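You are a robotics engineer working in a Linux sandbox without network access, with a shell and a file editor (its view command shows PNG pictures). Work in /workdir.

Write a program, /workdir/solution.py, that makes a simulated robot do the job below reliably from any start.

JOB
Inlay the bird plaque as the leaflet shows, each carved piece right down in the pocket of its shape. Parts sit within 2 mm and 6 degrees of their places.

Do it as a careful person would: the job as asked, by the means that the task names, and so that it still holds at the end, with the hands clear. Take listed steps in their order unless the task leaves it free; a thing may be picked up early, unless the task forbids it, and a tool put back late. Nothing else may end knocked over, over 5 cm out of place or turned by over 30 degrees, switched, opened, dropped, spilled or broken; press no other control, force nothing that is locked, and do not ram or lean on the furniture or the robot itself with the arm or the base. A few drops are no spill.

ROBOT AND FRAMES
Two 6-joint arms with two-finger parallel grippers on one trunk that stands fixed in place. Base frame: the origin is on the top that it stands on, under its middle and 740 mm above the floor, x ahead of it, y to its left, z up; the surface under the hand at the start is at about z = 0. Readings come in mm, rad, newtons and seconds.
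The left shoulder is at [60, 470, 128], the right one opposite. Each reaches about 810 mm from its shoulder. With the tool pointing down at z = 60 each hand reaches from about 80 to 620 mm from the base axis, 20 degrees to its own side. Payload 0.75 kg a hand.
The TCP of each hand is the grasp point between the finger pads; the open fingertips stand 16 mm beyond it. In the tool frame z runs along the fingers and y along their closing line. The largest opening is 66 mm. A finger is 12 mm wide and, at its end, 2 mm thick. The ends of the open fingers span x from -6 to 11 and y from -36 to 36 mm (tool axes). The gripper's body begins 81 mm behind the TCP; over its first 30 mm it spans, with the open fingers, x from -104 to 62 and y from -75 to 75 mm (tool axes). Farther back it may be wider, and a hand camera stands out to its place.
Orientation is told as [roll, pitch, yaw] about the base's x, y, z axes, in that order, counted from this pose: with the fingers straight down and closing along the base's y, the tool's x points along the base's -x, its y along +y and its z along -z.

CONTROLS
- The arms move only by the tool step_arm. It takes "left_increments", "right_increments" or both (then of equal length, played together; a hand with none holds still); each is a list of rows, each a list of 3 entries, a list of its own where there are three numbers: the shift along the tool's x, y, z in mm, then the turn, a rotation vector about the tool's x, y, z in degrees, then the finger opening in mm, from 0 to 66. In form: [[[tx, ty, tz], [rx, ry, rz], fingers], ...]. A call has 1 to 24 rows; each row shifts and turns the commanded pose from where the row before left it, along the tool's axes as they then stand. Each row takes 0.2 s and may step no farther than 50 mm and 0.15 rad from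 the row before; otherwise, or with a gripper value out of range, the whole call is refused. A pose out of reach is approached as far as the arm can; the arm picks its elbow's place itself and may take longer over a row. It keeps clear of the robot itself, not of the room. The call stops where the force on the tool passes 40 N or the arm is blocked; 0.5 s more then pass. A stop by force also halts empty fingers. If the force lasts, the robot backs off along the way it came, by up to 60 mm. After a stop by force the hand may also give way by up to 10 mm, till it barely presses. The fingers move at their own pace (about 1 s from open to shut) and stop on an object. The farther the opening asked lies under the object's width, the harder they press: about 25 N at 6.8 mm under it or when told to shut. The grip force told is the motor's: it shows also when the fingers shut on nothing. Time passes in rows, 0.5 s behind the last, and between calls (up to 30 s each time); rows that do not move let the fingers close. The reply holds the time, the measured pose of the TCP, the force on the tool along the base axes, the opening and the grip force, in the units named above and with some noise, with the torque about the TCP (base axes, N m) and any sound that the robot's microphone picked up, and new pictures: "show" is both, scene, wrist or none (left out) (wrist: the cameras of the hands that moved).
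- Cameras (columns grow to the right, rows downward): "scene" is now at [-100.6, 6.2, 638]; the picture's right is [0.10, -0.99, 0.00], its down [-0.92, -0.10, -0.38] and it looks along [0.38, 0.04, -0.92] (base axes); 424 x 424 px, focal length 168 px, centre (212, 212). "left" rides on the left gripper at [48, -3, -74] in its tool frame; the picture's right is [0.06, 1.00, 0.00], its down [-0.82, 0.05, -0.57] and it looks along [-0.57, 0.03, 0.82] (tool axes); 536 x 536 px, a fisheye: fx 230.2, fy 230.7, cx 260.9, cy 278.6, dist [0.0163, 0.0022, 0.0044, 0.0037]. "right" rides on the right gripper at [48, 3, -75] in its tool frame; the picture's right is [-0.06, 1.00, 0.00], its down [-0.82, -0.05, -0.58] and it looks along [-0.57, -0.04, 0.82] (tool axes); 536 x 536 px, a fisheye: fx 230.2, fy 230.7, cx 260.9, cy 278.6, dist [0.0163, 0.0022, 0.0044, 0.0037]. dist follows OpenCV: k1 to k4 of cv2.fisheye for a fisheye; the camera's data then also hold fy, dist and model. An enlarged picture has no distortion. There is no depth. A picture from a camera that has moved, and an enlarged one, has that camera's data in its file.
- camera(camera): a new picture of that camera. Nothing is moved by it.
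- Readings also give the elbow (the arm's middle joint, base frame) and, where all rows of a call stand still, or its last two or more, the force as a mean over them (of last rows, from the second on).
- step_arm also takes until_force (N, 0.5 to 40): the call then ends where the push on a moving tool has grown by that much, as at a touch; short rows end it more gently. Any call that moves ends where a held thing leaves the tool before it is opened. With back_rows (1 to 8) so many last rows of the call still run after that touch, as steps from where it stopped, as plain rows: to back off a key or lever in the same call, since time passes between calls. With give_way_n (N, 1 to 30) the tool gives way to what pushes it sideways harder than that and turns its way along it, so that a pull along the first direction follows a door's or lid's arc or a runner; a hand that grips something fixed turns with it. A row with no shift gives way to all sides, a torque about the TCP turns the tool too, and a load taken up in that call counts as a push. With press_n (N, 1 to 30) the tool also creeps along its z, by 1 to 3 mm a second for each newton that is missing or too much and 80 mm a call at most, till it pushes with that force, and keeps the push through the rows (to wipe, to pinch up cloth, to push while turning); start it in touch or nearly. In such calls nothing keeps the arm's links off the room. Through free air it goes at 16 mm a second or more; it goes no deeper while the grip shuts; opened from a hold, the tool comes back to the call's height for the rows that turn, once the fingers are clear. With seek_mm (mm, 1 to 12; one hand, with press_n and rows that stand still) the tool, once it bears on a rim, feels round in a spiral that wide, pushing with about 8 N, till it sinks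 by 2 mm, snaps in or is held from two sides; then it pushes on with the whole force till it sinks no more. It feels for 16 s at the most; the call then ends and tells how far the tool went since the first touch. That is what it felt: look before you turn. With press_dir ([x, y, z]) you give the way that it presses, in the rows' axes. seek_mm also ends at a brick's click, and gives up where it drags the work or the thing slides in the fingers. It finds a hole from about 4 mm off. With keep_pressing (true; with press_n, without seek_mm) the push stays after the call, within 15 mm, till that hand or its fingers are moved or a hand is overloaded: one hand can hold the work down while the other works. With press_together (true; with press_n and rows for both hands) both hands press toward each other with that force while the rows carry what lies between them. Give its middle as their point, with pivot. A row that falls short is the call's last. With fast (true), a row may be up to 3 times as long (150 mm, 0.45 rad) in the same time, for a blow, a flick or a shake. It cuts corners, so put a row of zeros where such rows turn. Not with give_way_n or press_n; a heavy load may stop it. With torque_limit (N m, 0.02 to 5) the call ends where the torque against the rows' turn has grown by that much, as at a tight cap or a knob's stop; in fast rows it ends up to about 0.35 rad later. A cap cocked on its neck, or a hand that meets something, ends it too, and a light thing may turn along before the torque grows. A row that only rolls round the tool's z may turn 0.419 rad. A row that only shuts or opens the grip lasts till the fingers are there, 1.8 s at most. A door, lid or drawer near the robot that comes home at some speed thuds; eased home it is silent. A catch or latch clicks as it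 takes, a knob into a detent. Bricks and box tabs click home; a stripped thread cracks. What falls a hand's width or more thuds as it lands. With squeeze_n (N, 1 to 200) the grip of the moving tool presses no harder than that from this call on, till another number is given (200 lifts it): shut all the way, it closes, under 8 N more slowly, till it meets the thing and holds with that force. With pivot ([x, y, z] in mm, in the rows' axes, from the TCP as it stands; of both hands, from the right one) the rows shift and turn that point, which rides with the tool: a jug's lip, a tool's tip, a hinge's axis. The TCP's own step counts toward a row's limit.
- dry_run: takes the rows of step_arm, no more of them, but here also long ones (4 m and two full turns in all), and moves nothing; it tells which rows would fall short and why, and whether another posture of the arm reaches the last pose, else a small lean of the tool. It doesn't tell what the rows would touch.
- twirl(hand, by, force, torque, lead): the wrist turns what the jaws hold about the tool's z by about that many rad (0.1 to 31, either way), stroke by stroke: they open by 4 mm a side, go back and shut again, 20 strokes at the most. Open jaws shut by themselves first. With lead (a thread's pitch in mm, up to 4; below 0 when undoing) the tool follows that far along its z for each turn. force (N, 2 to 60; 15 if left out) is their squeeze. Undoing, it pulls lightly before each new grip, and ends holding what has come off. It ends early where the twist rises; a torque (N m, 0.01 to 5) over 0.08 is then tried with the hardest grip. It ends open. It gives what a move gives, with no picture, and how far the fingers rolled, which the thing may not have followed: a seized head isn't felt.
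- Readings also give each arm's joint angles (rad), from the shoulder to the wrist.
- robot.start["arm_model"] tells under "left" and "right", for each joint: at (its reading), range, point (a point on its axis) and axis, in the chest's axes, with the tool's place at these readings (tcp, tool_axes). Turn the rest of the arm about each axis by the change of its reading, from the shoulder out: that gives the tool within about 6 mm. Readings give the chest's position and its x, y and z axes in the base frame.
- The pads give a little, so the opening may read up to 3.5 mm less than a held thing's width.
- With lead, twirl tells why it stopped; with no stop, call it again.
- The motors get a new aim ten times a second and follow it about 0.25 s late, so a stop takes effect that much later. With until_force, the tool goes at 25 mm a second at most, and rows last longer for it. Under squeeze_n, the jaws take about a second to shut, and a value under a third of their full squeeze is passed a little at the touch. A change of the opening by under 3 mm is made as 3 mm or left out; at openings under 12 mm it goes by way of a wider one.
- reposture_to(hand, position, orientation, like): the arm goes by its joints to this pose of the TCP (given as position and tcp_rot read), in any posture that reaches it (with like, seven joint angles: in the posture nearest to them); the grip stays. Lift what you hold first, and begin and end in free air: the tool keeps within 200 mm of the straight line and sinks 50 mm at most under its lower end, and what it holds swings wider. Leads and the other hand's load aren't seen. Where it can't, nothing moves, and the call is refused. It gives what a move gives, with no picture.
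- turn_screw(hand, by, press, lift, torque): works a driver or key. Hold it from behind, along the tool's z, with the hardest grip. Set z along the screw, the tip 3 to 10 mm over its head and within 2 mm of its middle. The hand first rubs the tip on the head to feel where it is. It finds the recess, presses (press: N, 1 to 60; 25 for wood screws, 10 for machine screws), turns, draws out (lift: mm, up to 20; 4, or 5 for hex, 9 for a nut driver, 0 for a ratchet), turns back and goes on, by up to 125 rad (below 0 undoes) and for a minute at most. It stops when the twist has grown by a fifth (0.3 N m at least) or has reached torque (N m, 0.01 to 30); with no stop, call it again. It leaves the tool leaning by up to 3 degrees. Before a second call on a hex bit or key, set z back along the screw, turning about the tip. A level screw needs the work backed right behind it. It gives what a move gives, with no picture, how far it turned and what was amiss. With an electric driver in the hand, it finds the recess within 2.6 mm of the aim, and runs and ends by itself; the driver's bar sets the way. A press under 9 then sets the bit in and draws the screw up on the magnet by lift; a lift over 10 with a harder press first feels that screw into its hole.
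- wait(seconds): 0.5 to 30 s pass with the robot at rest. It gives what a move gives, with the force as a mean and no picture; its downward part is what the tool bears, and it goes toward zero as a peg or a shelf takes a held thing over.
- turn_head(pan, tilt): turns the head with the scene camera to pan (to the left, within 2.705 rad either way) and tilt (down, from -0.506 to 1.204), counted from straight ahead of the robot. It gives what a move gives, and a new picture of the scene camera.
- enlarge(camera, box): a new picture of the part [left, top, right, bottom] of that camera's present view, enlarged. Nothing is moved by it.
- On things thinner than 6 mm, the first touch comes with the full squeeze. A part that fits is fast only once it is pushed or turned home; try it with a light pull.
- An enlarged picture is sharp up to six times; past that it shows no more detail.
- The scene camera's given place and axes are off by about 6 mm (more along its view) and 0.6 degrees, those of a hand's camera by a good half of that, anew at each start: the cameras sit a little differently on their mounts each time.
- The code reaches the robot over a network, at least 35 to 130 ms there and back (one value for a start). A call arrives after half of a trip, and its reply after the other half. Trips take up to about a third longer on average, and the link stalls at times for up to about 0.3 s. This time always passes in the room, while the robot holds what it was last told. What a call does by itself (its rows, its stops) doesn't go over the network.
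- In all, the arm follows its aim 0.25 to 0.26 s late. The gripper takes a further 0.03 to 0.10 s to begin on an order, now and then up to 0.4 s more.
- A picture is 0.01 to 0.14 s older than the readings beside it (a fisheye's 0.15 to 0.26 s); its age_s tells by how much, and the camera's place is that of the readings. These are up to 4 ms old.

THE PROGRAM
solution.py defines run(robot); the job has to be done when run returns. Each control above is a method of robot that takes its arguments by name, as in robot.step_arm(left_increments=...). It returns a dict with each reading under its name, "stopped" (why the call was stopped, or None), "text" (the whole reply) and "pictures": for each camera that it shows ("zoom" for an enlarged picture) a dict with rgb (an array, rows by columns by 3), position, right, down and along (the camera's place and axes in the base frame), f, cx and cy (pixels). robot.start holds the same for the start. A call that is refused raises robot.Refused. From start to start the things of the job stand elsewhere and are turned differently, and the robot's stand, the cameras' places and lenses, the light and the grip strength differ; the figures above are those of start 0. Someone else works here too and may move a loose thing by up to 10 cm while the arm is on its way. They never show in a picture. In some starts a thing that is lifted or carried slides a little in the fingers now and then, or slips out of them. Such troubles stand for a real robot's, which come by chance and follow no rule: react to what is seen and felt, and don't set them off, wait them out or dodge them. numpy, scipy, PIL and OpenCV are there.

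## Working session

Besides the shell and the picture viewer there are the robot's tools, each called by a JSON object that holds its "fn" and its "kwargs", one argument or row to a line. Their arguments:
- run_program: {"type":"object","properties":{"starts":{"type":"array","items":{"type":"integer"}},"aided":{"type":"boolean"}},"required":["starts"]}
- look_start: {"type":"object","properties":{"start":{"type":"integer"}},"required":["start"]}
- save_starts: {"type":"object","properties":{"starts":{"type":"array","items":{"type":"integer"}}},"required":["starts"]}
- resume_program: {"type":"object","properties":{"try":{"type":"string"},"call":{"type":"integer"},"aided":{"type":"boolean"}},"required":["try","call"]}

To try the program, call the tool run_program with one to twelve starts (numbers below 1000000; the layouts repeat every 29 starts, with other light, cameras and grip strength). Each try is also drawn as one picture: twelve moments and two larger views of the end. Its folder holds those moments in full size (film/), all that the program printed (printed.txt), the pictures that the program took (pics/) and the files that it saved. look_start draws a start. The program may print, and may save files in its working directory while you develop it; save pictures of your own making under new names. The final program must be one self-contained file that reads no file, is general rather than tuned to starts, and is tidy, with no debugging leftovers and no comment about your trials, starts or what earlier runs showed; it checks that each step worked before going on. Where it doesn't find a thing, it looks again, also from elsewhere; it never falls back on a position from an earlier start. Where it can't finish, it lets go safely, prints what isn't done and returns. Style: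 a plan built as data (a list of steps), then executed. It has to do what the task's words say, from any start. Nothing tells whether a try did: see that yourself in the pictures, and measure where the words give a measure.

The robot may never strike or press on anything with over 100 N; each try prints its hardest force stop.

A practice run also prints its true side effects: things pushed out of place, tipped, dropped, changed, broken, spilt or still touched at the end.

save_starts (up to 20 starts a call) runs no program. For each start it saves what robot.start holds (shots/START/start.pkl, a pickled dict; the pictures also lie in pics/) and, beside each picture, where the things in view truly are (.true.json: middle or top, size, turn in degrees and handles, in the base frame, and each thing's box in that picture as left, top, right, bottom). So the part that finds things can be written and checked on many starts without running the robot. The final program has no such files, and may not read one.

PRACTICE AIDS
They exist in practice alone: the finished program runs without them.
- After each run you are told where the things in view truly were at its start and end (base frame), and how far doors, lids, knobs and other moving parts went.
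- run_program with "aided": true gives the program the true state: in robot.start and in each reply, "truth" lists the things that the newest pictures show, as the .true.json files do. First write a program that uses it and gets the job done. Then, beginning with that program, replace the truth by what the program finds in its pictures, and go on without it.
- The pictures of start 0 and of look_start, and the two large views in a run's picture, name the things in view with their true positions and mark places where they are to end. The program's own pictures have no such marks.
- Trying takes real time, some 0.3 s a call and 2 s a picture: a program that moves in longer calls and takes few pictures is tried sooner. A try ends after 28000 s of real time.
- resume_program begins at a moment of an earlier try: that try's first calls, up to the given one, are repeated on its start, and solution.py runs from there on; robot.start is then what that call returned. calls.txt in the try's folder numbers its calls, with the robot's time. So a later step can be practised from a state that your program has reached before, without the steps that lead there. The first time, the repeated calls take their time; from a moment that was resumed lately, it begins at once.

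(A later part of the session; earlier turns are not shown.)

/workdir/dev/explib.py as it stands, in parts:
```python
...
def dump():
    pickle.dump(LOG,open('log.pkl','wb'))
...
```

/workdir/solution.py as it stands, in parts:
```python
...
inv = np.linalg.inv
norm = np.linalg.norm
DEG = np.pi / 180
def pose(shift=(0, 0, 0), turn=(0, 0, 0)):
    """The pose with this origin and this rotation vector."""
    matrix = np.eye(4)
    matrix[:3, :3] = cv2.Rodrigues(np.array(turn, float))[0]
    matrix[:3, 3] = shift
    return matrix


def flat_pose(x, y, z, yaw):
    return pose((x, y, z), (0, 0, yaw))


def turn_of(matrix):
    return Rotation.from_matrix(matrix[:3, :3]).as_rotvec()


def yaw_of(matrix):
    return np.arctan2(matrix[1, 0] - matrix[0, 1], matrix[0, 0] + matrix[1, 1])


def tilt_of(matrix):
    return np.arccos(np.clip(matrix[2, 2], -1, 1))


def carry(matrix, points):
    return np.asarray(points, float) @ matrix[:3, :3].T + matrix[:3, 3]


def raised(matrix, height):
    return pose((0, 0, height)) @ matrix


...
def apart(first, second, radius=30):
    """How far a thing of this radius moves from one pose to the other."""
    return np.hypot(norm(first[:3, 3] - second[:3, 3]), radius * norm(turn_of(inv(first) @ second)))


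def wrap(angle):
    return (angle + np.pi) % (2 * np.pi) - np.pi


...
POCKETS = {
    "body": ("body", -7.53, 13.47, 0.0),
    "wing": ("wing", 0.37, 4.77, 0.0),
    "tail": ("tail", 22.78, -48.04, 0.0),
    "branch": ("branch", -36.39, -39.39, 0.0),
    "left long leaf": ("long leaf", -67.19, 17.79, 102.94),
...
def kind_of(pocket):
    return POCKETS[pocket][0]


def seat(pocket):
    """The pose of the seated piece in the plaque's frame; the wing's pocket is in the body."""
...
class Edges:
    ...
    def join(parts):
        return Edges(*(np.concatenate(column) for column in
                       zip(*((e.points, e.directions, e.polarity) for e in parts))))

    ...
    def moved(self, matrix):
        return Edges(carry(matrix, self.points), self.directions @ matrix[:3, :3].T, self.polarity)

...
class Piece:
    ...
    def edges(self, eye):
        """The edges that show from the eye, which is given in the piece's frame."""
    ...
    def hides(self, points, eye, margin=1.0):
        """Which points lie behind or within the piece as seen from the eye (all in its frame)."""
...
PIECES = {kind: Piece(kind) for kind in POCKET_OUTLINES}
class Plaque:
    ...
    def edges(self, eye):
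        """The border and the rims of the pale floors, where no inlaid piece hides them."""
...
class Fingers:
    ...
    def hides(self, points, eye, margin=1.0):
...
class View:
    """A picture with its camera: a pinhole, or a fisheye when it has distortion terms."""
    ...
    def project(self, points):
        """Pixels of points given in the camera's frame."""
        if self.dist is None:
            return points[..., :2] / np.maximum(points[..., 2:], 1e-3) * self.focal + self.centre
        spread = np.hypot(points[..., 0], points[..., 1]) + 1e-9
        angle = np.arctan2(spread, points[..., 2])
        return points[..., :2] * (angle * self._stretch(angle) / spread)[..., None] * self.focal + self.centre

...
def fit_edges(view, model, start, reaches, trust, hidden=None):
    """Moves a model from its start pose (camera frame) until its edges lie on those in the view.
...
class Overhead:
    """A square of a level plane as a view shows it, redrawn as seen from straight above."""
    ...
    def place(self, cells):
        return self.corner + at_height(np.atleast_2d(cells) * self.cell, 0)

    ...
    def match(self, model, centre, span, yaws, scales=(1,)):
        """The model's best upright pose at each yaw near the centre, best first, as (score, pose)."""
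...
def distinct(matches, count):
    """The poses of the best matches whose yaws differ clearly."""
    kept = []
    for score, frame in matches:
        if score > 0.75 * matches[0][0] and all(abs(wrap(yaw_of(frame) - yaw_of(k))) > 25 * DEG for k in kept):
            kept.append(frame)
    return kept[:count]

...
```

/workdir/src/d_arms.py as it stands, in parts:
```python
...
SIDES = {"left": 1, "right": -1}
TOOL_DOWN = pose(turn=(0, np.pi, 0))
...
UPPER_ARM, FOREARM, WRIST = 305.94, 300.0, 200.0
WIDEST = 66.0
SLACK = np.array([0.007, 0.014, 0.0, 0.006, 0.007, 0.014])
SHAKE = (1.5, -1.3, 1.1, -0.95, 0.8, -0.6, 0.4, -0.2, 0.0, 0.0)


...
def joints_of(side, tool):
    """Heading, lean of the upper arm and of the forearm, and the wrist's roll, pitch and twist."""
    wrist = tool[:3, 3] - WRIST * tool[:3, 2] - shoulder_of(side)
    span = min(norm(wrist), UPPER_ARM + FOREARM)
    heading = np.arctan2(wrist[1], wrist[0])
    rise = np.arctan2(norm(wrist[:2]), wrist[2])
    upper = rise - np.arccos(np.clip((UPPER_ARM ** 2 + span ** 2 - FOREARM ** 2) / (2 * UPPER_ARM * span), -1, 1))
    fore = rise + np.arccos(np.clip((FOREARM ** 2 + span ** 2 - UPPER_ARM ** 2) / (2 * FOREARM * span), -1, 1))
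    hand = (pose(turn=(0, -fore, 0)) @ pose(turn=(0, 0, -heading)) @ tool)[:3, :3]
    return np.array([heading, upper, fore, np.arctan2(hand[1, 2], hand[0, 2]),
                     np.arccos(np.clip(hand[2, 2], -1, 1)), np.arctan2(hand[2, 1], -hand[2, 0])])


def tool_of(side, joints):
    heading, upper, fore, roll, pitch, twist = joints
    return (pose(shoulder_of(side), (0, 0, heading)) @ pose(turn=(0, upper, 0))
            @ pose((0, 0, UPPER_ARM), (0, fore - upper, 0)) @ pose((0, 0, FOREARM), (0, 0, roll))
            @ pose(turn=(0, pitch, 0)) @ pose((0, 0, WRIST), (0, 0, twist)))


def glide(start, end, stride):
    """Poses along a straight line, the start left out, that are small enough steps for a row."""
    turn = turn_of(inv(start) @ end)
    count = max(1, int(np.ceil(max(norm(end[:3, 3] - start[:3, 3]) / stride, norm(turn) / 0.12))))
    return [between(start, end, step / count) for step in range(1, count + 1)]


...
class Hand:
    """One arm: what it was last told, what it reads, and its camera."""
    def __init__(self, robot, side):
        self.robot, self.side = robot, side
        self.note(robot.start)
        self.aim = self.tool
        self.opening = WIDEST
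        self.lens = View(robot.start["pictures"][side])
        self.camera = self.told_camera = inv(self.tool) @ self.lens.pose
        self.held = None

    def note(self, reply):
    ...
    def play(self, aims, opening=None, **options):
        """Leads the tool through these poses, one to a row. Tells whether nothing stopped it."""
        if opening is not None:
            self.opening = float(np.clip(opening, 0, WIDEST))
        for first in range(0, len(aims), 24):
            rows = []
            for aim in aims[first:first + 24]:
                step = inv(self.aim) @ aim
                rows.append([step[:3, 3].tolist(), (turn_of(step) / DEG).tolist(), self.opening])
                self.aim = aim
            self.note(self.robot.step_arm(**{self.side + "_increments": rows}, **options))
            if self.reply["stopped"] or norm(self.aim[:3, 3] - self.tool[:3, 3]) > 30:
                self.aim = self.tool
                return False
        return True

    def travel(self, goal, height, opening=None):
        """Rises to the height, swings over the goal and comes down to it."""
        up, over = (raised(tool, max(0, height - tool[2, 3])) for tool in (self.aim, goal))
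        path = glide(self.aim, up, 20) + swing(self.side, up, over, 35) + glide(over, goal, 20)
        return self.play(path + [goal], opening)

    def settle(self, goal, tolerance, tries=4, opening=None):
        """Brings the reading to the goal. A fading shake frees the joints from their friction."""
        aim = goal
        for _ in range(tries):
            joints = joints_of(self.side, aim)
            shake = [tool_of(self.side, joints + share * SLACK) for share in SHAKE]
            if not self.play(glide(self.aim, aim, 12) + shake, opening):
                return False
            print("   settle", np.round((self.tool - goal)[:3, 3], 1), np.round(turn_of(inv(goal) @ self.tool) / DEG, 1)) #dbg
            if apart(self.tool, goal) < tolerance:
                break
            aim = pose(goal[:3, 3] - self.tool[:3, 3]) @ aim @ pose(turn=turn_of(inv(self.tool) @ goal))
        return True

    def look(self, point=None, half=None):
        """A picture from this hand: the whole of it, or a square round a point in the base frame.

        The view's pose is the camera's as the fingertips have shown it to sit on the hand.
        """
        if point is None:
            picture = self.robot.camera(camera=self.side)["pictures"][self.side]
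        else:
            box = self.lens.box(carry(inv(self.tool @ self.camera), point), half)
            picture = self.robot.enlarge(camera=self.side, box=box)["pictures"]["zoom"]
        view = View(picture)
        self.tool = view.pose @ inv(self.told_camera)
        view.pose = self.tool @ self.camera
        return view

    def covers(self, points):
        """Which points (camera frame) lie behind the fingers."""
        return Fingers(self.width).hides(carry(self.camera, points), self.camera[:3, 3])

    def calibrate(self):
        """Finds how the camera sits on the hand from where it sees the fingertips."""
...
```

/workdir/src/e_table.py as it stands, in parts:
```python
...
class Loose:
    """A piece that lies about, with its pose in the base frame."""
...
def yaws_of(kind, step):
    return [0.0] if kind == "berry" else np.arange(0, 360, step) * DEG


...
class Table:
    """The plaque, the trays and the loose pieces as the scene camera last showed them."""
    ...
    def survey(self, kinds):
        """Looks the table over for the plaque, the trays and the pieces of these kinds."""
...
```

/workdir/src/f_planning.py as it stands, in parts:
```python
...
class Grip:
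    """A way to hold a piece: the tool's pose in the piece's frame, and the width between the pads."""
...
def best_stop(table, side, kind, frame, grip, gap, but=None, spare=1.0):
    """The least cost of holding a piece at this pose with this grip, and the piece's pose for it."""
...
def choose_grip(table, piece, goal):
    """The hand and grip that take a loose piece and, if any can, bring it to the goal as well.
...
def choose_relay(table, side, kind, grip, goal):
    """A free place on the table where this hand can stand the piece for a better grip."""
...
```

{"fn": "run_program", "kwargs": {
  "starts": [2,5]
}}

```text
start 2: the program ran to its end; ended at 778 s after 258 calls; force stops 0; side effects: none; picture: runs/012_start2/film.png
truly, at the start (base frame, mm): walnut plaque middle [351.0, 16.0, 12.0], turned -74.0 degrees; bird body middle [401.0, 350.0, 16.0], turned -102.0 degrees; bird wing middle [411.0, 246.0, 15.0], turned -65.0 degrees; bird tail middle [325.0, 234.0, 16.0], turned -125.0 degrees; branch middle [281.0, 351.0, 15.0], turned -80.0 degrees; long leaf middle [401.0, -187.0, 15.0], turned -90.0 degrees; long leaf middle [400.0, -263.0, 15.0], turned -105.0 degrees; long leaf middle [400.0, -340.0, 15.0], turned -150.0 degrees; short leaf middle [296.0, -188.0, 15.0], turned -120.0 degrees; short leaf middle [296.0, -263.0, 15.0], turned -80.0 degrees; short leaf middle [296.0, -338.0, 15.0], turned -25.0 degrees; berry middle [160.0, 355.0, 9.0], turned 99.0 degrees; berry middle [260.0, 215.0, 15.0], turned -90.0 degrees; bird tray middle [355.0, 305.0, 8.0], turned -90.0 degrees; leaf tray middle [355.0, -265.0, 8.0], turned -90.0 degrees; leaflet middle [600.0, 20.0, 133.0], turned -90.0 degrees
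truly, at the end (base frame, mm): walnut plaque middle [351.0, 16.0, 12.0], turned -74.0 degrees; bird body middle [401.0, 350.0, 16.0], turned -102.0 degrees; bird wing middle [411.0, 246.0, 15.0], turned -65.0 degrees; bird tail middle [325.0, 234.0, 16.0], turned -125.0 degrees; branch middle [281.0, 351.0, 15.0], turned -80.0 degrees; long leaf middle [401.0, -187.0, 15.0], turned -90.0 degrees; long leaf middle [400.0, -263.0, 15.0], turned -105.0 degrees; long leaf middle [400.0, -340.0, 15.0], turned -150.0 degrees; short leaf middle [296.0, -188.0, 15.0], turned -120.0 degrees; short leaf middle [296.0, -263.0, 15.0], turned -80.0 degrees; short leaf middle [296.0, -338.0, 15.0], turned -25.0 degrees; berry middle [160.0, 355.0, 9.0], turned 99.0 degrees; berry middle [260.0, 215.0, 15.0], turned -90.0 degrees; bird tray middle [355.0, 305.0, 8.0], turned -90.0 degrees; leaf tray middle [355.0, -265.0, 8.0], turned -90.0 degrees; duster middle [321.0, -521.0, 19.0], its own corners [[269.0, -541.0, 7.0], [227.0, -470.0, 1.0], [317.0, -547.0, 44.0], [369.0, -599.0, 1.0]], 21% lying open

start 5: the program ran to its end; ended at 779 s after 258 calls; force stops 0; side effects: none; picture: runs/012_start5/film.png
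truly, at the start (base frame, mm): walnut plaque middle [363.0, 9.0, 12.0], turned -83.0 degrees; bird body middle [401.0, 350.0, 16.0], turned -102.0 degrees; bird wing middle [411.0, 246.0, 15.0], turned -65.0 degrees; bird tail middle [325.0, 234.0, 16.0], turned -125.0 degrees; branch middle [281.0, 351.0, 15.0], turned -80.0 degrees; long leaf middle [401.0, -187.0, 15.0], turned -90.0 degrees; long leaf middle [400.0, -263.0, 15.0], turned -105.0 degrees; long leaf middle [400.0, -340.0, 15.0], turned -150.0 degrees; short leaf middle [296.0, -188.0, 15.0], turned -120.0 degrees; short leaf middle [296.0, -263.0, 15.0], turned -80.0 degrees; short leaf middle [296.0, -338.0, 15.0], turned -25.0 degrees; berry middle [251.0, 257.0, 15.0], turned -61.0 degrees; berry middle [260.0, 215.0, 15.0], turned -90.0 degrees; leaf tray middle [355.0, -265.0, 8.0], turned -90.0 degrees; bird tray middle [355.0, 305.0, 8.0], turned -90.0 degrees; leaflet middle [616.0, 43.0, 133.0], turned -89.0 degrees
truly, at the end (base frame, mm): walnut plaque middle [363.0, 9.0, 12.0], turned -83.0 degrees; bird body middle [401.0, 350.0, 16.0], turned -102.0 degrees; bird wing middle [411.0, 246.0, 15.0], turned -65.0 degrees; bird tail middle [325.0, 234.0, 16.0], turned -125.0 degrees; branch middle [281.0, 351.0, 15.0], turned -80.0 degrees; long leaf middle [401.0, -187.0, 15.0], turned -90.0 degrees; long leaf middle [400.0, -263.0, 15.0], turned -105.0 degrees; long leaf middle [400.0, -340.0, 15.0], turned -150.0 degrees; short leaf middle [296.0, -188.0, 15.0], turned -120.0 degrees; short leaf middle [296.0, -263.0, 15.0], turned -80.0 degrees; short leaf middle [296.0, -338.0, 15.0], turned -25.0 degrees; berry middle [251.0, 257.0, 15.0], turned -61.0 degrees; berry middle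 [260.0, 215.0, 15.0], turned -90.0 degrees; bird tray middle [355.0, 305.0, 8.0], turned -90.0 degrees; leaf tray middle [355.0, -265.0, 8.0], turned -90.0 degrees; duster middle [321.0, -521.0, 19.0], its own corners [[269.0, -541.0, 7.0], [227.0, -470.0, 1.0], [317.0, -547.0, 44.0], [369.0, -599.0, 1.0]], 21% lying open
```

```bash
cd /workdir && python3 - <<'E'
import pickle,numpy as np,glob
np.set_printoptions(precision=2,suppress=True,linewidth=200)
for f in sorted(glob.glob('runs/012_*/log.pkl')):
    L=pickle.load(open(f,'rb')); print(f)
    for s in ('left','right'):
        for n in dict.fromkeys(l[1] for l in L):
            E=np.array([l[2] for l in L if l[0]==s and l[1]==n]); r=lambda a:np.sqrt((a**2).sum(-1).mean(0))
            print(s,n.ljust(8),'xy',r(E[:,:,:2]),'z',r(E[:,:,2:3]),'rot',r(E[:,:,3:6]),'e mean',E[:,:,6:].mean((0,1)).round(0),'sd',E[:,:,6:].std((0,1)).round(1))
E
```

```text
runs/012_start2/log.pkl
left none     xy [2.43 0.92 1.27] z [5.07 1.51 1.08] rot [0.67 0.42 0.34] e mean [-1.  7. -0.  3.  5. -2.] sd [ 4.3 13.  11.2  2.5  5.1  5.2]
left a1       xy [1.54 1.19 1.01] z [3.79 3.07 3.92] rot [0.55 0.49 0.49] e mean [ 0. 13.  5.  2.  4. -1.] sd [0.7 6.8 6.6 1.5 3.4 1.4]
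left a1.5     xy [2.18 0.97 0.8 ] z [5.   4.32 1.78] rot [0.45 0.49 0.28] e mean [ 0. 19.  8.  2.  2. -1.] sd [1.  5.2 4.7 1.7 1.9 1.4]
left a2.2     xy [2.28 1.7  1.6 ] z [6.22 1.52 1.28] rot [0.66 0.29 0.36] e mean [-1. 21.  7.  2.  6. -2.] sd [1.3 2.6 3.  1.8 2.9 2.2]
left a3       xy [3.25 1.56 1.38] z [5.57 1.99 2.11] rot [0.48 0.23 0.24] e mean [-2. 21.  3. -1.  6. -2.] sd [1.3 4.2 4.3 1.8 3.3 2.1]
left long2    xy [2.4  1.16 1.68] z [5.35 2.29 2.14] rot [0.62 0.3  0.28] e mean [-1. 21.  4. -1.  8.  0.] sd [1.3 3.4 4.4 1.4 3.7 2.1]
left slow1.5  xy [3.41 1.12 1.21] z [4.95 1.85 2.56] rot [0.54 0.34 0.41] e mean [-0. 21. -1.  0.  9.  1.] sd [1.3 3.1 3.1 1.5 3.1 2. ]
right none     xy [2.6  1.03 1.57] z [6.2  1.16 0.49] rot [0.71 0.48 0.31] e mean [-1.  9.  8. -5.  5.  1.] sd [ 3.2 11.4  8.8  2.5  6.4  4.1]
right a1       xy [1.62 1.34 0.84] z [6.22 3.82 0.84] rot [0.74 0.57 0.3 ] e mean [ 0. 14. 11. -4.  3.  0.] sd [2.1 6.1 6.2 2.  4.9 1.4]
right a1.5     xy [1.37 1.4  1.06] z [6.38 1.3  2.29] rot [0.79 0.27 0.37] e mean [-0. 10. 10. -3.  3. -0.] sd [1.  4.6 4.5 1.7 3.8 1.9]
right a2.2     xy [2.05 1.32 1.2 ] z [6.78 1.19 1.25] rot [0.86 0.28 0.32] e mean [-1.  6. 16. -1. -1. -0.] sd [1.  2.2 3.3 2.  3.6 2. ]
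right a3       xy [3.08 1.85 1.86] z [6.37 3.29 4.63] rot [0.78 0.4  0.46] e mean [-1.  3. 17. -3. -4.  2.] sd [1.4 3.1 5.6 1.6 4.5 2. ]
right long2    xy [2.79 1.04 1.11] z [6.76 0.61 1.64] rot [0.81 0.3  0.26] e mean [ 0.  5. 18. -2. -3.  1.] sd [1.2 2.9 3.  1.4 3.7 2.3]
right slow1.5  xy [2.74 1.77 1.49] z [5.5  2.35 2.41] rot [0.82 0.37 0.38] e mean [ 2.  3. 12. -3. -0.  4.] sd [1.6 2.7 3.9 1.7 3.8 2.2]
runs/012_start5/log.pkl
left none     xy [2.9  1.36 1.64] z [4.93 1.52 0.78] rot [0.58 0.24 0.36] e mean [-1.  3.  2.  2.  2.  1.] sd [ 5.7 10.2 12.4  3.3  5.1  6. ]
left a1       xy [1.55 1.   1.52] z [4.91 1.98 2.5 ] rot [0.67 0.24 0.55] e mean [-1. 13.  9.  2.  2. -0.] sd [1.7 6.6 6.1 1.5 4.1 1.5]
left a1.5     xy [1.43 1.3  1.47] z [4.84 2.6  1.51] rot [0.6  0.39 0.32] e mean [-1. 17.  9. -0.  4. -0.] sd [1.5 3.7 3.8 1.1 3.3 1.8]
left a2.2     xy [1.56 1.76 1.26] z [5.01 2.08 1.64] rot [0.76 0.33 0.39] e mean [-1. 16.  5. -1.  8.  1.] sd [1.6 3.6 3.6 2.1 4.1 2.2]
left a3       xy [1.78 2.73 2.39] z [3.37 2.03 1.47] rot [0.64 0.39 0.36] e mean [-2. 17. -1. -1. 11.  2.] sd [1.8 4.4 4.  1.7 3.3 1.8]
left long2    xy [2.77 1.64 1.07] z [1.54 2.97 2.23] rot [0.51 0.44 0.32] e mean [-2. 17. -4. -0. 14.  3.] sd [1.1 3.1 4.2 1.8 2.6 2.3]
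left slow1.5  xy [2.47 1.82 2.14] z [2.54 2.79 2.04] rot [0.73 0.42 0.4 ] e mean [-2. 15. -6.  1. 15.  3.] sd [1.9 3.4 4.4 1.7 4.4 2.6]
right none     xy [3.17 1.3  1.29] z [5.91 0.5  0.55] rot [0.8  0.33 0.33] e mean [-2.  5.  6. -4.  3. -2.] sd [ 3.7 13.   5.9  3.4  4.7  4.7]
right a1       xy [1.38 1.06 0.96] z [6.   1.03 1.72] rot [0.56 0.3  0.19] e mean [ 1.  7. 11. -3. -2.  1.] sd [1.9 7.5 6.7 1.2 3.8 1.5]
right a1.5     xy [2.31 1.67 1.54] z [5.13 2.46 1.79] rot [0.67 0.4  0.31] e mean [ 1.  4. 15. -4. -5. -1.] sd [1.7 3.6 4.9 1.7 3.6 2.8]
right a2.2     xy [3.12 2.44 2.19] z [4.93 3.79 3.01] rot [0.81 0.59 0.5 ] e mean [-1.  1. 15. -1. -3. -3.] sd [0.9 2.2 5.6 1.5 4.7 1.7]
right a3       xy [3.22 3.12 2.68] z [4.85 1.86 1.66] rot [0.58 0.21 0.35] e mean [ -0.  -4.  19.  -2. -10.  -1.] sd [2.2 4.7 4.  1.9 4.6 2.7]
right long2    xy [3.11 2.12 1.65] z [5.57 2.09 2.29] rot [0.58 0.32 0.32] e mean [ -1.  -3.  20.  -0. -11.  -3.] sd [1.5 4.  3.9 1.3 4.1 2. ]
right slow1.5  xy [1.78 1.94 1.38] z [3.4  2.11 2.41] rot [0.35 0.36 0.36] e mean [ 0. -3. 13. -2. -7. -0.] sd [1.3 2.8 5.7 1.7 5.2 2.3]
```

```bash
cd /workdir && ls -la --time-style=full-iso runs/012_start*/log.pkl runs/012_start*/solution.py | cut -c30-; python3 - <<'E'
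import pickle,numpy as np,glob
np.set_printoptions(precision=1,suppress=True,linewidth=200)
L=pickle.load(open('runs/012_start2/log.pkl','rb'))
for s,n,E in L:
    if s=='left' and n in('none','a1','a2.2','long2'): print(n,' | '.join(str(e[:3])+str(e[6:].round().astype(int)) for e in E).replace('  ',' '))
E
```

```text
0 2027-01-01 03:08:41.287130190 +0000 runs/012_start2/log.pkl
7 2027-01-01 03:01:49.139207389 +0000 runs/012_start2/solution.py
0 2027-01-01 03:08:41.154524545 +0000 runs/012_start5/log.pkl
7 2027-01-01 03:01:49.284355493 +0000 runs/012_start5/solution.py
none [-2.4 -2.2 1.7][-7 1 -6 1 6 6] | [1.2 0.3 0.7][ -5  2 -10  1 10  2] | [ 1.6 -0.1 0.4][ -2  6 -13  2 13 -3]
none [-1.5 -0.4 1.9][-3 -3 -4 1 3 -8] | [-0.2 -0.9 0.4][ -5  4 -10  3 14 -6] | [ 0.6 -1.9 -1.8][-7 8 -8 5 7 -4]
none [ 1.7 -1.7 -7.4][ 1 26 6 1 10 4] | [ 0.4 0.6 -0.7][ 2 29 7 2 13 2] | [0.6 0.4 0.4][ 3 21 11 2 0 1]
none [ 0.4 -1.3 4.4][ -2 -4 -12  4  4 -9] | [-0.4 -0.6 0.6][ -5 -5 -14  7  4 -9] | [-0.4 -0.4 0.2][ -7 -5 -14  9  3 -10]
none [0.3 2.6 0.5][ 2 -8 4 2 -3 -2] | [0.7 0.3 0.4][ 4 -8 3 0 -2 0] | [ 1.3 -0.6 0.1][ 7 -3 -1 -1 2 2]
none [ 2.4 1.3 -8.6][ 5 18 16 2 -1 8] | [-1.1 0.3 -3.5][ 3 27 22 3 6 1] | [-0.3 -0.3 1.8][ 1 25 17 6 9 -4]
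a1 [ 0.6 -0.7 -8.3][-1 23 12 4 6 -1] | [-0.2 1.2 1.3][ 0 13 15 4 -2 1] | [ 0.7 -0.1 6.3][ 1 5 -1 2 5 1]
a1 [ 1. -1.4 0.5][-1 3 -4 2 0 0] | [-0.2 -0.3 -1.4][-1 7 -1 1 0 1] | [-0.9 1.7 -2.5][ 0 12 4 -1 9 -2]
a1 [ 0.9 -0. -1. ][ 0 5 0 4 4 -3] | [ 0.3 -0.7 -1.2][ 1 11 0 1 7 1] | [-0.  0.8 -4.6][ 1 15 12 3 -1 -1]
a1 [ 0.7 -0. -1. ][ 0 6 -1 3 7 -3] | [ 0.4 -0.8 -2.6][ 0 12 4 3 3 -3] | [-0.4 0.6 -3. ][ 0 18 10 1 5 1]
a1 [ 1. -0.9 -3.7][ 0 15 2 1 8 0] | [ 0.6 -0.7 -3.9][ 1 25 9 1 6 0] | [-0.2 0.6 0. ][ 1 20 12 1 0 -1]
a1 [ 1.6 -2.2 -1.4][ 1 10 -2 -1 -1 0] | [-0.9 2. -5.4][ 1 19 10 1 6 -1] | [ 0.4 0.1 -3.9][ 1 26 18 2 3 0]
a2.2 [ 1. -1.5 -4.8][-1 18 3 3 6 -4] | [-0.3 -0.6 -2.6][-3 21 10 4 0 -2] | [-1.  1.  0.2][-3 19 11 4 3 -6]
a2.2 [ 1.4 -1.2 -7.3][-1 22 8 4 4 1] | [ 0.6 -1.  1.3][ 0 24 2 2 8 -2] | [-0.9 1.5 -1. ][ 0 22 7 2 8 0]
a2.2 [ 2. -2.3 -4.4][ 0 20 1 2 6 -1] | [-1.9 0.4 -1.9][-2 21 7 1 6 -4] | [0.2 1.2 0.3][ 0 17 8 0 5 -4]
a2.2 [ 0.2 -1.4 -6.7][-2 21 7 2 6 -4] | [ 0.3 -0.7 -0.2][-1 24 6 -2 8 0] | [-0.1 0.6 0.2][-1 25 5 1 14 0]
a2.2 [ 1.1 -2.4 -6.3][ 0 23 5 0 6 -1] | [-1.5 1.9 -1.3][-3 18 13 3 4 -4] | [ 0.3 -2.  2.9][-3 16 4 1 3 -4]
a2.2 [-0.3 -2.4 -7.3][-3 22 9 0 3 -2] | [ 2.3 0.2 -0.3][ 0 25 8 1 3 2] | [-2.  0.7 -0.2][-1 22 10 0 6 -2]
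long2 [ 0.9 -1.7 -6.8][-1 20 9 2 1 -1] | [-0.3 1.1 -0.7][ 0 19 12 2 2 -2] | [-1. -0.8 0.7][-2 19 10 0 4 -2]
long2 [ 0.7 -1.9 -3.4][-1 16 0 0 7 -1] | [ 0.2 -0.6 -1. ][ 0 19 1 -2 6 1] | [-0.4 -0.3 -0.2][-2 19 2 -1 5 -1]
long2 [ 0.2 -2.6 -1.9][-1 13 -3 -3 6 0] | [ 0.8 -0.9 -4. ][-1 25 2 -2 8 -1] | [0.7 1.9 1.3][ 1 22 -1 0 15 2]
long2 [ 0.9 -2.4 -5.2][-1 24 1 -1 13 -2] | [-0.2 1.8 -3.3][ 1 25 11 -1 9 3] | [-1.3 -2.1 4.6][-4 20 -1 1 14 -4]
long2 [ 1.5 -2.1 -7. ][ 0 26 4 2 10 2] | [-1.2 -0.2 1. ][-1 22 4 -2 7 0] | [ 0.9 -1.6 0.8][-1 24 0 -2 5 2]
long2 [ 1.1 -2.3 -5.9][-1 23 3 1 8 1] | [ 0.1 0.2 -1.6][ 1 25 7 -2 7 2] | [1. 0.9 1.8][ 2 23 3 0 11 4]
```

```bash
cd /workdir && python3 - <<'E'
s=open('src/d_arms.py').read()
s=s.replace('''SLACK = np.array([0.007, 0.014, 0.0, 0.006, 0.007, 0.014])
SHAKE = (1.5, -1.3, 1.1, -0.95, 0.8, -0.6, 0.4, -0.2, 0.0, 0.0)
''','''# How far each joint's aim has to lead, at the least, before friction lets the joint follow.
SLACK = np.array([0.0035, 0.010, 0.008, 0.002, 0.0025, 0.005])
''')
s=s.replace('''"""Heading, lean of the upper arm and of the forearm, and the wrist's roll, pitch and twist."""''','''"""Heading, lean of the upper arm, bend of the elbow, and the wrist's roll, pitch and twist."""''')
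s=s.replace("return np.array([heading, upper, fore, np.arctan2","return np.array([heading, upper, fore - upper, np.arctan2")
s=s.replace("heading, upper, fore, roll, pitch, twist = joints","heading, upper, bend, roll, pitch, twist = joints").replace("(0, fore - upper, 0)) @ pose((0, 0, FOREARM)","(0, bend, 0)) @ pose((0, 0, FOREARM)")
s=s.replace('''        self.held = None
''','''        self.lead = np.zeros(6)
        self.held = None
''')
a=s.index("        for first in range(0, len(aims), 24):"); b=s.index("    def travel(")
s=s[:a]+'''        before = joints_of(self.side, self.tool)
        lead = joints_of(self.side, self.aim) - before - self.lead
        for first in range(0, len(aims), 24):
            rows = []
            for aim in aims[first:first + 24]:
                step = inv(self.aim) @ aim
                rows.append([step[:3, 3].tolist(), (turn_of(step) / DEG).tolist(), self.opening])
                self.aim = aim
            self.note(self.robot.step_arm(**{self.side + "_increments": rows}, **options))
            if self.reply["stopped"] or norm(self.aim[:3, 3] - self.tool[:3, 3]) > 35:
                print("STOP", self.side, self.reply["stopped"], np.round((self.aim - self.tool)[:3, 3])) #dbg
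                self.aim, self.lead = self.tool, np.zeros(6)
                return False
        after = joints_of(self.side, self.tool)
        self.lead = np.clip(joints_of(self.side, self.aim) - after - lead, -SLACK, SLACK)
        if len(aims) > 2:
            way = after - joints_of(self.side, self.came_from(aims))
        return True

'''+s[b:]
s=s.replace('''        if len(aims) > 2:
            way = after - joints_of(self.side, self.came_from(aims))
''','')
a=s.index("    def settle("); b=s.index("    def look(")
s=s[:a]+'''    def nudge(self, goal, opening=None, gain=0.85, **options):
        """One correction of the reading toward the goal, with each joint's slack taken up."""
        need = joints_of(self.side, goal) - joints_of(self.side, self.tool)
        slack = (np.sign(need) * SLACK - self.lead) * np.clip(np.abs(need) / 0.001 - 0.5, 0, 1)
        aim = tool_of(self.side, joints_of(self.side, self.aim) + gain * need + slack)
        done = self.play(glide(self.aim, aim, 8) + [aim], opening, **options)
        print("   nudge", np.round((self.tool - goal)[:3, 3], 1), np.round(turn_of(self.tool @ inv(goal)) / DEG, 1), "need", np.round(need * 1000).astype(int), "left", np.round(1000 * (joints_of(self.side, goal) - joints_of(self.side, self.tool))).astype(int), "lead", np.round(1000 * (joints_of(self.side, self.aim) - joints_of(self.side, self.tool))).astype(int), self.reply[self.side + "_contact_force"]) #dbg
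        return done

    def settle(self, goal, tolerance, tries=5, opening=None):
        """Brings the reading to the goal. Tells whether nothing stopped the arm."""
        for _ in range(tries):
            if not self.nudge(goal, opening):
                return False
            if apart(self.tool, goal) < tolerance:
                break
        return True

'''+s[b:]
open('src/d_arms.py','w').write(s)
E
cat > src/g_skills.py <<'E'
# ----------------------------------------------------------------------------- what a hand does
# A hand's readings are off by an amount that changes only slowly with its posture. So a thing is
# taken to be where the hand's camera sees it from the pose that is read, and the hand is steered
# by its readings to that place.

SCALES = (0.88, 0.94, 1.0, 1.06, 1.12)


class Trouble(Exception):
    """A step did not work out."""


@dataclass
class Held:
    """A piece between the fingers, with its pose in the tool's frame."""
    kind: str
    frame: np.ndarray
    width: float

    @property
    def grip(self):
        return Grip(inv(self.frame), self.width, 0.0)


def require(condition, problem):
    if not condition:
        raise Trouble(problem)


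def keep_turn(kind, frame, like):
    """A round piece's pose turned about its axis to agree with another one."""
    return frame @ pose(turn=(0, 0, yaw_of(inv(frame) @ like))) if kind == "berry" else frame


def search_piece(hand, kind, guess):
    """Finds a piece that stands within some centimetres of the guess, at any yaw."""
    model = PIECES[kind]
    top = carry(guess, (0, 0, model.height))
    view = hand.look(top, model.radius + 32)
    overhead = Overhead(view, top, model.radius + 45, 0.8, hand.covers)
    matches = overhead.match(model, top, 30, yaws_of(kind, 7.5), SCALES)
    fit = max((fit_edges(view, model, inv(view.pose) @ frame, (3, 1.5, 0.8, 0.5), (5, 0.06), hand.covers)
               for frame in distinct(matches, 2)), key=lambda fit: fit.support)
    note("search " + kind, view, model, fit, hand.covers) #dbg
    require(fit.support > 0.65, f"the {kind} is not where it was")
    return keep_turn(kind, view.pose @ fit.pose, guess)


def refit_piece(hand, view, kind, guess, hidden, tilt=0.06):
    """The best fit of a piece that is within some millimetres and degrees of the guess."""
    model = PIECES[kind]
    trust = (3, 3, 3, tilt, tilt, 0.15)
    best = fit_edges(view, model, inv(view.pose) @ guess, (2.5, 1.2, 0.7, 0.5), trust, hidden)
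    for shift, turn in [((0, 0, 0), 0.2), ((0, 0, 0), -0.2), ((4, 0, 0), 0), ((-4, 0, 0), 0), ((0, 4, 0), 0),
                        ((0, -4, 0), 0), ((0, 0, 4), 0), ((0, 0, -4), 0)]:
        if best.support > 0.8:
            break
        start = inv(view.pose) @ guess @ pose(shift, (0, 0, turn))
        fit = fit_edges(view, model, start, (5, 2.5, 1.2, 0.7, 0.5), trust, hidden)
        best = fit if fit.support > best.support + 0.03 else best
    note("refit " + kind, view, model, best, hidden) #dbg
    return keep_turn(kind, view.pose @ best.pose, guess), best.support


def close_view(hand, kind, frame):
    model = PIECES[kind]
    return hand.look(carry(frame, model.middle), model.radius + 9)


def check_held(hand):
    """Measures anew how the piece sits between the fingers."""
    held = hand.held
    require(hand.width > held.width - 5, f"the {held.kind} is not between the fingers")
    view = close_view(hand, held.kind, hand.tool @ held.frame)
    frame, support = refit_piece(hand, view, held.kind, hand.tool @ held.frame, hand.covers, 0.15)
    require(support > 0.5, f"the {held.kind} does not show between the fingers")
    print("  held", held.kind, round(support, 2), "moved", show(inv(held.frame) @ inv(hand.tool) @ frame), "width", hand.width, round(held.width, 1)) #dbg
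    held.frame = inv(hand.tool) @ frame


def sight_plaque(hand, plaque, guess, rough):
    """Where the plaque appears to this hand. A rough guess may be off by centimetres."""
    view = hand.look()

    def hidden(points):
        covered = hand.covers(points)
        if hand.held:
            into = inv(hand.held.frame) @ hand.camera
            covered |= PIECES[hand.held.kind].hides(carry(into, points), into[:3, 3], 1.5)
        return covered

    if rough:
        top = carry(guess, plaque.middle)
        yaws = yaw_of(guess) + np.arange(-12, 13, 3) * DEG
        guess = Overhead(view, top, 200, 2, hidden).match(plaque, top, 40, yaws, SCALES)[0][1]
    reaches = (10, 6, 3, 1.5, 1) if rough else (3, 1.5, 1)
    fit = fit_edges(view, plaque, inv(view.pose) @ guess, reaches, (10, 0.08), hidden)
    note("plaque", view, plaque, fit, hidden) #dbg
    require(fit.support > 0.5 and fit.count > 50, "the plaque is not where it was")
    hand.last = view #dbg
    return view.pose @ fit.pose


def pick(hand, table, piece, grip, frame):
    """Takes a loose piece with this grip; frame is the piece's pose that the grip refers to."""
    kind = piece.kind
    require(hand.travel(raised(frame @ grip.tool, 42), TRAVEL_HEIGHT, WIDEST), "the hand was stopped on its way")
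    seen = search_piece(hand, kind, frame)
    turn = wrap(yaw_of(seen) - yaw_of(frame))
    print("  seen", kind, show(inv(frame) @ seen)) #dbg
    if abs(turn) > 15 * DEG:
        piece.frame = frame @ pose(turn=(0, 0, turn))
        return False
    opening = grip.width + PICK_GAP
    require(hand.settle(seen @ raised(grip.tool, 15), 2.0, opening=opening), "the hand was stopped over the " + kind)
    require(hand.settle(seen @ grip.tool, 1.5), "the hand was stopped at the " + kind)
    seen, support = refit_piece(hand, close_view(hand, kind, seen), kind, seen, hand.covers)
    require(support > 0.6, f"the {kind} is not where it was")
    print("  at grip", show(inv(seen @ grip.tool) @ hand.tool)) #dbg
    if apart(hand.tool, seen @ grip.tool) > 1.5:
        require(hand.settle(seen @ grip.tool, 1.2), "the hand was stopped at the " + kind)
    hand.play([hand.aim] * 2, 0)
    table.loose.remove(piece)
    between_pads = inv(hand.tool) @ seen
    between_pads[1, 3] = inv(grip.tool)[1, 3]
    hand.held = Held(kind, between_pads, grip.width)
    require(hand.play(glide(hand.aim, raised(hand.aim, 22), 8) + [raised(hand.aim, 22)]), "the lift was stopped")
    check_held(hand)
    return True


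def let_go(hand, height=TRAVEL_HEIGHT):
    """Opens the fingers a little and draws the hand up and clear."""
    hand.play([hand.aim] * 2, hand.width + RELEASE_GAP)
    hand.held = None
    hand.nudge(raised(hand.tool, 13))
    up = raised(hand.aim, max(10, height - hand.aim[2, 3]))
    hand.play(glide(hand.aim, up, 20) + [up], WIDEST)


def set_down(hand, table, frame):
    """Stands the held piece on the table at this pose."""
    kind = hand.held.kind
    goal = frame @ inv(hand.held.frame)
    require(hand.travel(raised(goal, 20), TRAVEL_HEIGHT), "the hand was stopped on its way")
    for step in range(12):
        hand.nudge(raised(goal, 16 - 2.5 * step))
    let_go(hand)
    table.loose.append(Loose(kind, frame))

E
cat > dev/dbg.py <<'E'
import os, pickle, time
NOTES = []
def show(T):
    return "[%.2f %.2f %.2f | %.1f %.1f %.1f]" % (*T[:3, 3], *turn_of(T) / DEG)
def note(what, view, model, fit, hidden=None):
    P = model.edges(inv(fit.pose)[:3, 3]).moved(fit.pose).points
    if hidden: P = P[~hidden(P)]
    NOTES.append(dict(what=what, tag=view.tag, px=view.project(P).astype(np.float32), support=fit.support, count=fit.count, pose=fit.pose, cam=view.pose, spread=fit.spread,
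                      filled=dict(getattr(model, "filled", {}))))
    print("  fit", what, view.tag, "%.2f" % fit.support, fit.count)
class Recorder:
    def __init__(self, robot):
        self._r = robot; self.start = robot.start; self.Refused = robot.Refused; self.calls = []
        for k, p in self.start["pictures"].items(): p["tag"] = "000_" + k
    def __getattr__(self, name):
        def call(**kw):
            o = getattr(self._r, name)(**kw)
            for k, p in o.get("pictures", {}).items(): p["tag"] = "%03d_%s" % (len(self.calls) + 1, k)
            self.calls.append((name, kw, {k: ({n: {a: b for a, b in p.items() if a != "rgb"} for n, p in v.items()} if k == "pictures" else v) for k, v in o.items()}))
            return o
        return call
_view_init = View.__init__
def _init(self, picture):
    _view_init(self, picture); self.tag = picture.get("tag")
View.__init__ = _init
_run = run
def run(robot):
    import builtins, traceback
    log = open("log.txt", "w"); real = builtins.print; rec = Recorder(robot)
    def say(*a, **k):
        real("#%d" % len(rec.calls), *a, file=log, flush=True)
        if str(a[0]).startswith(("STOP", "TROUBLE", "RESULT", "Not done", "Done")): real("#%d" % len(rec.calls), *a)
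    globals()["print"] = say
    try:
        _run(rec)
    except Exception:
        traceback.print_exc(file=log); raise
    finally:
        pickle.dump((rec.calls, NOTES), open("log.pkl", "wb")); log.close()
E
cat > dev/e8.py <<'E'
def park(hand):
    hand.travel(flat_pose(340, 330 * SIDES[hand.side], 270, -.4 * SIDES[hand.side]) @ TOOL_DOWN, 120, WIDEST)
def measure(hand, table, seen, pocket, tag):
    seen = sight_plaque(hand, table.plaque, seen, False)
    f, s = refit_piece(hand, hand.last, hand.held.kind, hand.tool @ hand.held.frame, hand.covers, .1)
    target = seen @ place_of(table, pocket)
    off = inv(target) @ hand.tool @ hand.held.frame
    print("  OFF", tag, show(off), "fisheye piece", show(inv(target) @ f))
    return seen, off
def place_of(table, pocket):
    if pocket == 'wing': return table.plaque.filled['body'] @ inv(seat('body')) @ seat('wing')
    return seat(pocket)
def insert(hand, table, pocket, mode):
    kind = hand.held.kind
    def goal_at(plaque, h):
        s = plaque @ place_of(table, pocket)
        return raised(np.eye(4), 0) @ keep_turn(kind, s, like) @ pose((0, 0, h)) @ inv(hand.held.frame)
    like = best_stop(table, hand.side, kind, table.frame @ seat(pocket), hand.held.grip, RELEASE_GAP, spare=.4)[1]
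    g = goal_at(table.frame, 0)
    require(hand.travel(raised(g, max(25, TRAVEL_HEIGHT - g[2, 3])), TRAVEL_HEIGHT), 'stopped')
    check_held(hand)
    seen = sight_plaque(hand, table.plaque, table.frame, True)
    hand.settle(goal_at(seen, 22), 1.5, 2)
    hand.settle(goal_at(seen, 11), 1.0, 2)
    seen, off = measure(hand, table, seen, pocket, 'low')
    hand.settle(goal_at(seen, 8), .6, 6)
    seen, off = measure(hand, table, seen, pocket, 'rim')
    if mode == 'seek':
        hand.play([hand.aim] * 2, press_n=6, seek_mm=4, press_dir=(inv(hand.aim)[:3, :3] @ [0, 0, -1]).tolist()); hand.aim = hand.tool
        print(hand.reply['text'][:400].replace('\n', ' / '))
        hand.play([hand.aim])
        seen, off = measure(hand, table, seen, pocket, 'seek')
    else:
        for i in range(14):
            hand.nudge(goal_at(seen, max(off[2, 3] - 1.5, -.5)))
            seen, off = measure(hand, table, seen, pocket, 'step%d' % i)
            if off[2, 3] < .6: break
    check_held(hand)
    held = hand.held.frame
    let_go(hand, 0)
    seen = sight_plaque(hand, table.plaque, seen, False)
    t = keep_turn(kind, seen @ place_of(table, pocket), like)
    f, s = refit_piece(hand, close_view(hand, kind, t), kind, t, hand.covers)
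    print("RESULT", pocket, mode, show(inv(t) @ f), round(s, 2), 't', hand.reply['clock'])
    table.plaque.filled[pocket] = inv(seen) @ f
def run(robot):
    hands = {s: Hand(robot, s) for s in SIDES}; table = Table(robot)
    for h in hands.values(): park(h); h.calibrate()
    table.survey(list(PIECES))
    for n, pocket in enumerate(POCKETS):
        kind = kind_of(pocket); print('=====', pocket)
        try:
            for attempt in range(4):
                goal = table.frame @ seat(pocket)
                c = [p for p in table.loose if p.kind == kind]; top = max(p.merit for p in c)
                piece = min((p for p in c if p.merit > .8 * top), key=lambda p: choose_grip(table, p, goal)[0])
                cost, side, grip, frame = choose_grip(table, piece, goal); hand = hands[side]
                print(' grip', side, round(cost, 1), round((np.pi - tilt_of(grip.tool)) / DEG))
                for h in hands.values():
                    if h is not hand and h.tool[2, 3] < 200: park(h)
                if not pick(hand, table, piece, grip, frame): continue
                if best_stop(table, side, kind, goal, hand.held.grip, RELEASE_GAP, spare=.4)[0] < 12:
                    insert(hand, table, pocket, ('step', 'seek')[(n + int(robot.start['left_position'][0] * 10)) % 2]); break
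                set_down(hand, table, choose_relay(table, side, kind, hand.held.grip, goal))
        except Trouble as t:
            print('TROUBLE', pocket, t); return
E
cat > dev/build.sh <<'E'
#!/bin/bash
cd /workdir; cat src/[a-y]_*.py "$@" dev/dbg.py > solution.py; python3 -m py_compile solution.py
E
chmod +x dev/build.sh; dev/build.sh dev/e8.py
```

```text
(no output)
```

{"fn": "run_program", "kwargs": {
  "starts": [2,5,19]
}}

```text
start 2: the program ran to its end; ended at 116 s after 101 calls; force stops 0; side effects: inlay tail is still touched; picture: runs/013_start2/film.png
truly, at the start (base frame, mm): walnut plaque middle [351.0, 16.0, 12.0], turned -74.0 degrees; bird body middle [401.0, 350.0, 16.0], turned -102.0 degrees; bird wing middle [411.0, 246.0, 15.0], turned -65.0 degrees; bird tail middle [325.0, 234.0, 16.0], turned -125.0 degrees; branch middle [281.0, 351.0, 15.0], turned -80.0 degrees; long leaf middle [401.0, -187.0, 15.0], turned -90.0 degrees; long leaf middle [400.0, -263.0, 15.0], turned -105.0 degrees; long leaf middle [400.0, -340.0, 15.0], turned -150.0 degrees; short leaf middle [296.0, -188.0, 15.0], turned -120.0 degrees; short leaf middle [296.0, -263.0, 15.0], turned -80.0 degrees; short leaf middle [296.0, -338.0, 15.0], turned -25.0 degrees; berry middle [160.0, 355.0, 9.0], turned 99.0 degrees; berry middle [260.0, 215.0, 15.0], turned -90.0 degrees; bird tray middle [355.0, 305.0, 8.0], turned -90.0 degrees; leaf tray middle [355.0, -265.0, 8.0], turned -90.0 degrees; leaflet middle [600.0, 20.0, 133.0], turned -90.0 degrees
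truly, at the end (base frame, mm): walnut plaque middle [347.0, 20.0, 12.0], turned -73.0 degrees; bird body middle [358.0, 32.0, 28.0], turned -73.0 degrees; bird wing middle [352.0, 22.0, 41.0], turned -74.0 degrees; bird tail middle [307.0, -30.0, 65.0], turned -78.0 degrees; branch middle [281.0, 351.0, 15.0], turned -80.0 degrees; long leaf middle [401.0, -187.0, 15.0], turned -90.0 degrees; long leaf middle [400.0, -263.0, 15.0], turned -105.0 degrees; long leaf middle [400.0, -340.0, 15.0], turned -150.0 degrees; short leaf middle [296.0, -188.0, 15.0], turned -120.0 degrees; short leaf middle [296.0, -263.0, 15.0], turned -80.0 degrees; short leaf middle [296.0, -338.0, 15.0], turned -25.0 degrees; berry middle [160.0, 355.0, 9.0], turned 99.0 degrees; berry middle [260.0, 215.0, 15.0], turned -90.0 degrees; leaf tray middle [355.0, -265.0, 8.0], turned -90.0 degrees; leaflet middle [600.0, 20.0, 133.0], turned -90.0 degrees; duster middle [321.0, -521.0, 19.0], its own corners [[269.0, -541.0, 7.0], [227.0, -470.0, 1.0], [317.0, -547.0, 44.0], [369.0, -599.0, 1.0]], 21% lying open
#42 RESULT body seek [-0.24 -0.37 0.53 | 0.3 -0.0 -0.1] 0.95 t 59.2
#85 RESULT wing step [-0.29 -0.30 -0.09 | -1.1 -0.2 -0.9] 0.76 t 98.0
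#101 TROUBLE tail the plaque is not where it was

start 5: the program ran to its end; ended at 119 s after 108 calls; force stops 0; side effects: inlay tail is still touched; picture: runs/013_start5/film.png
truly, at the start (base frame, mm): walnut plaque middle [363.0, 9.0, 12.0], turned -83.0 degrees; bird body middle [401.0, 350.0, 16.0], turned -102.0 degrees; bird wing middle [411.0, 246.0, 15.0], turned -65.0 degrees; bird tail middle [325.0, 234.0, 16.0], turned -125.0 degrees; branch middle [281.0, 351.0, 15.0], turned -80.0 degrees; long leaf middle [401.0, -187.0, 15.0], turned -90.0 degrees; long leaf middle [400.0, -263.0, 15.0], turned -105.0 degrees; long leaf middle [400.0, -340.0, 15.0], turned -150.0 degrees; short leaf middle [296.0, -188.0, 15.0], turned -120.0 degrees; short leaf middle [296.0, -263.0, 15.0], turned -80.0 degrees; short leaf middle [296.0, -338.0, 15.0], turned -25.0 degrees; berry middle [251.0, 257.0, 15.0], turned -61.0 degrees; berry middle [260.0, 215.0, 15.0], turned -90.0 degrees; leaf tray middle [355.0, -265.0, 8.0], turned -90.0 degrees; bird tray middle [355.0, 305.0, 8.0], turned -90.0 degrees; leaflet middle [616.0, 43.0, 133.0], turned -89.0 degrees
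truly, at the end (base frame, mm): walnut plaque middle [362.0, 9.0, 12.0], turned -83.0 degrees; bird body middle [375.0, 19.0, 28.0], turned -83.0 degrees; bird wing middle [354.0, 1.0, 47.0], turned -70.0 degrees; bird tail middle [304.0, -18.0, 64.0], turned -86.0 degrees; branch middle [281.0, 351.0, 15.0], turned -80.0 degrees; long leaf middle [401.0, -187.0, 15.0], turned -90.0 degrees; long leaf middle [400.0, -263.0, 15.0], turned -105.0 degrees; long leaf middle [400.0, -340.0, 15.0], turned -150.0 degrees; short leaf middle [296.0, -188.0, 15.0], turned -120.0 degrees; short leaf middle [296.0, -263.0, 15.0], turned -80.0 degrees; short leaf middle [296.0, -338.0, 15.0], turned -25.0 degrees; berry middle [251.0, 257.0, 15.0], turned -61.0 degrees; berry middle [260.0, 215.0, 15.0], turned -90.0 degrees; leaf tray middle [355.0, -265.0, 8.0], turned -90.0 degrees; leaflet middle [616.0, 43.0, 133.0], turned -89.0 degrees; duster middle [321.0, -521.0, 19.0], its own corners [[269.0, -541.0, 7.0], [227.0, -470.0, 1.0], [317.0, -547.0, 44.0], [369.0, -599.0, 1.0]], 21% lying open
#59 RESULT body step [-0.18 -0.22 0.42 | 0.2 0.4 -0.3] 0.97 t 54.5
#94 RESULT wing seek [-0.32 0.05 4.79 | 3.5 0.3 2.1] 0.39 t 102.3
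#108 TROUBLE tail the plaque is not where it was

start 19: the program ran to its end; ended at 129 s after 111 calls; force stops 0; side effects: none; picture: runs/013_start19/film.png
truly, at the start (base frame, mm): walnut plaque middle [330.0, 74.0, 12.0], turned 16.0 degrees; bird body middle [401.0, 400.0, 16.0], turned -102.0 degrees; bird wing middle [411.0, 296.0, 15.0], turned -65.0 degrees; bird tail middle [325.0, 284.0, 16.0], turned -125.0 degrees; branch middle [281.0, 401.0, 15.0], turned -80.0 degrees; long leaf middle [401.0, -137.0, 15.0], turned -90.0 degrees; long leaf middle [400.0, -213.0, 15.0], turned -105.0 degrees; long leaf middle [400.0, -290.0, 15.0], turned -150.0 degrees; short leaf middle [296.0, -138.0, 15.0], turned -120.0 degrees; short leaf middle [296.0, -213.0, 15.0], turned -80.0 degrees; short leaf middle [296.0, -288.0, 15.0], turned -25.0 degrees; berry middle [254.0, 331.0, 15.0], turned 38.0 degrees; berry middle [260.0, 265.0, 15.0], turned -90.0 degrees; leaf tray middle [355.0, -215.0, 8.0], turned -90.0 degrees; bird tray middle [355.0, 355.0, 8.0], turned -90.0 degrees; leaflet middle [620.0, 45.0, 133.0], turned -89.0 degrees
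truly, at the end (base frame, mm): walnut plaque middle [330.0, 74.0, 12.0], turned 16.0 degrees; bird body middle [319.0, 87.0, 28.0], turned 16.0 degrees; bird wing middle [329.0, 81.0, 41.0], turned 15.0 degrees; bird tail middle [366.0, 35.0, 28.0], turned 15.0 degrees; branch middle [281.0, 401.0, 15.0], turned -80.0 degrees; long leaf middle [401.0, -137.0, 15.0], turned -90.0 degrees; long leaf middle [400.0, -213.0, 15.0], turned -105.0 degrees; long leaf middle [400.0, -290.0, 15.0], turned -150.0 degrees; short leaf middle [296.0, -138.0, 15.0], turned -120.0 degrees; short leaf middle [296.0, -213.0, 15.0], turned -80.0 degrees; short leaf middle [296.0, -288.0, 15.0], turned -25.0 degrees; berry middle [254.0, 331.0, 15.0], turned 38.0 degrees; berry middle [260.0, 265.0, 15.0], turned -90.0 degrees; bird tray middle [355.0, 355.0, 8.0], turned -90.0 degrees; leaf tray middle [355.0, -215.0, 8.0], turned -90.0 degrees; duster middle [321.0, -471.0, 19.0], its own corners [[269.0, -491.0, 7.0], [227.0, -420.0, 1.0], [317.0, -497.0, 44.0], [369.0, -549.0, 1.0]], 21% lying open
#30 STOP left stopped in row 2 (left hand): it sank and bears again, or is held from two sides; the commanded pose is now the measured one [-1. -3.  5.]
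#38 RESULT body seek [0.24 0.33 0.69 | 0.1 0.2 0.1] 0.92 t 47.9
#72 RESULT wing step [0.07 0.07 -0.69 | -2.3 -1.7 -0.6] 0.86 t 78.6
#101 STOP left stopped in row 2 (left hand): it sank and bears again, or is held from two sides; the commanded pose is now the measured one [ 4. -3. 15.]
#109 RESULT tail seek [-0.97 1.03 1.85 | -0.0 0.7 -1.1] 0.79 t 125.6
#111 TROUBLE branch the branch is not where it was
```

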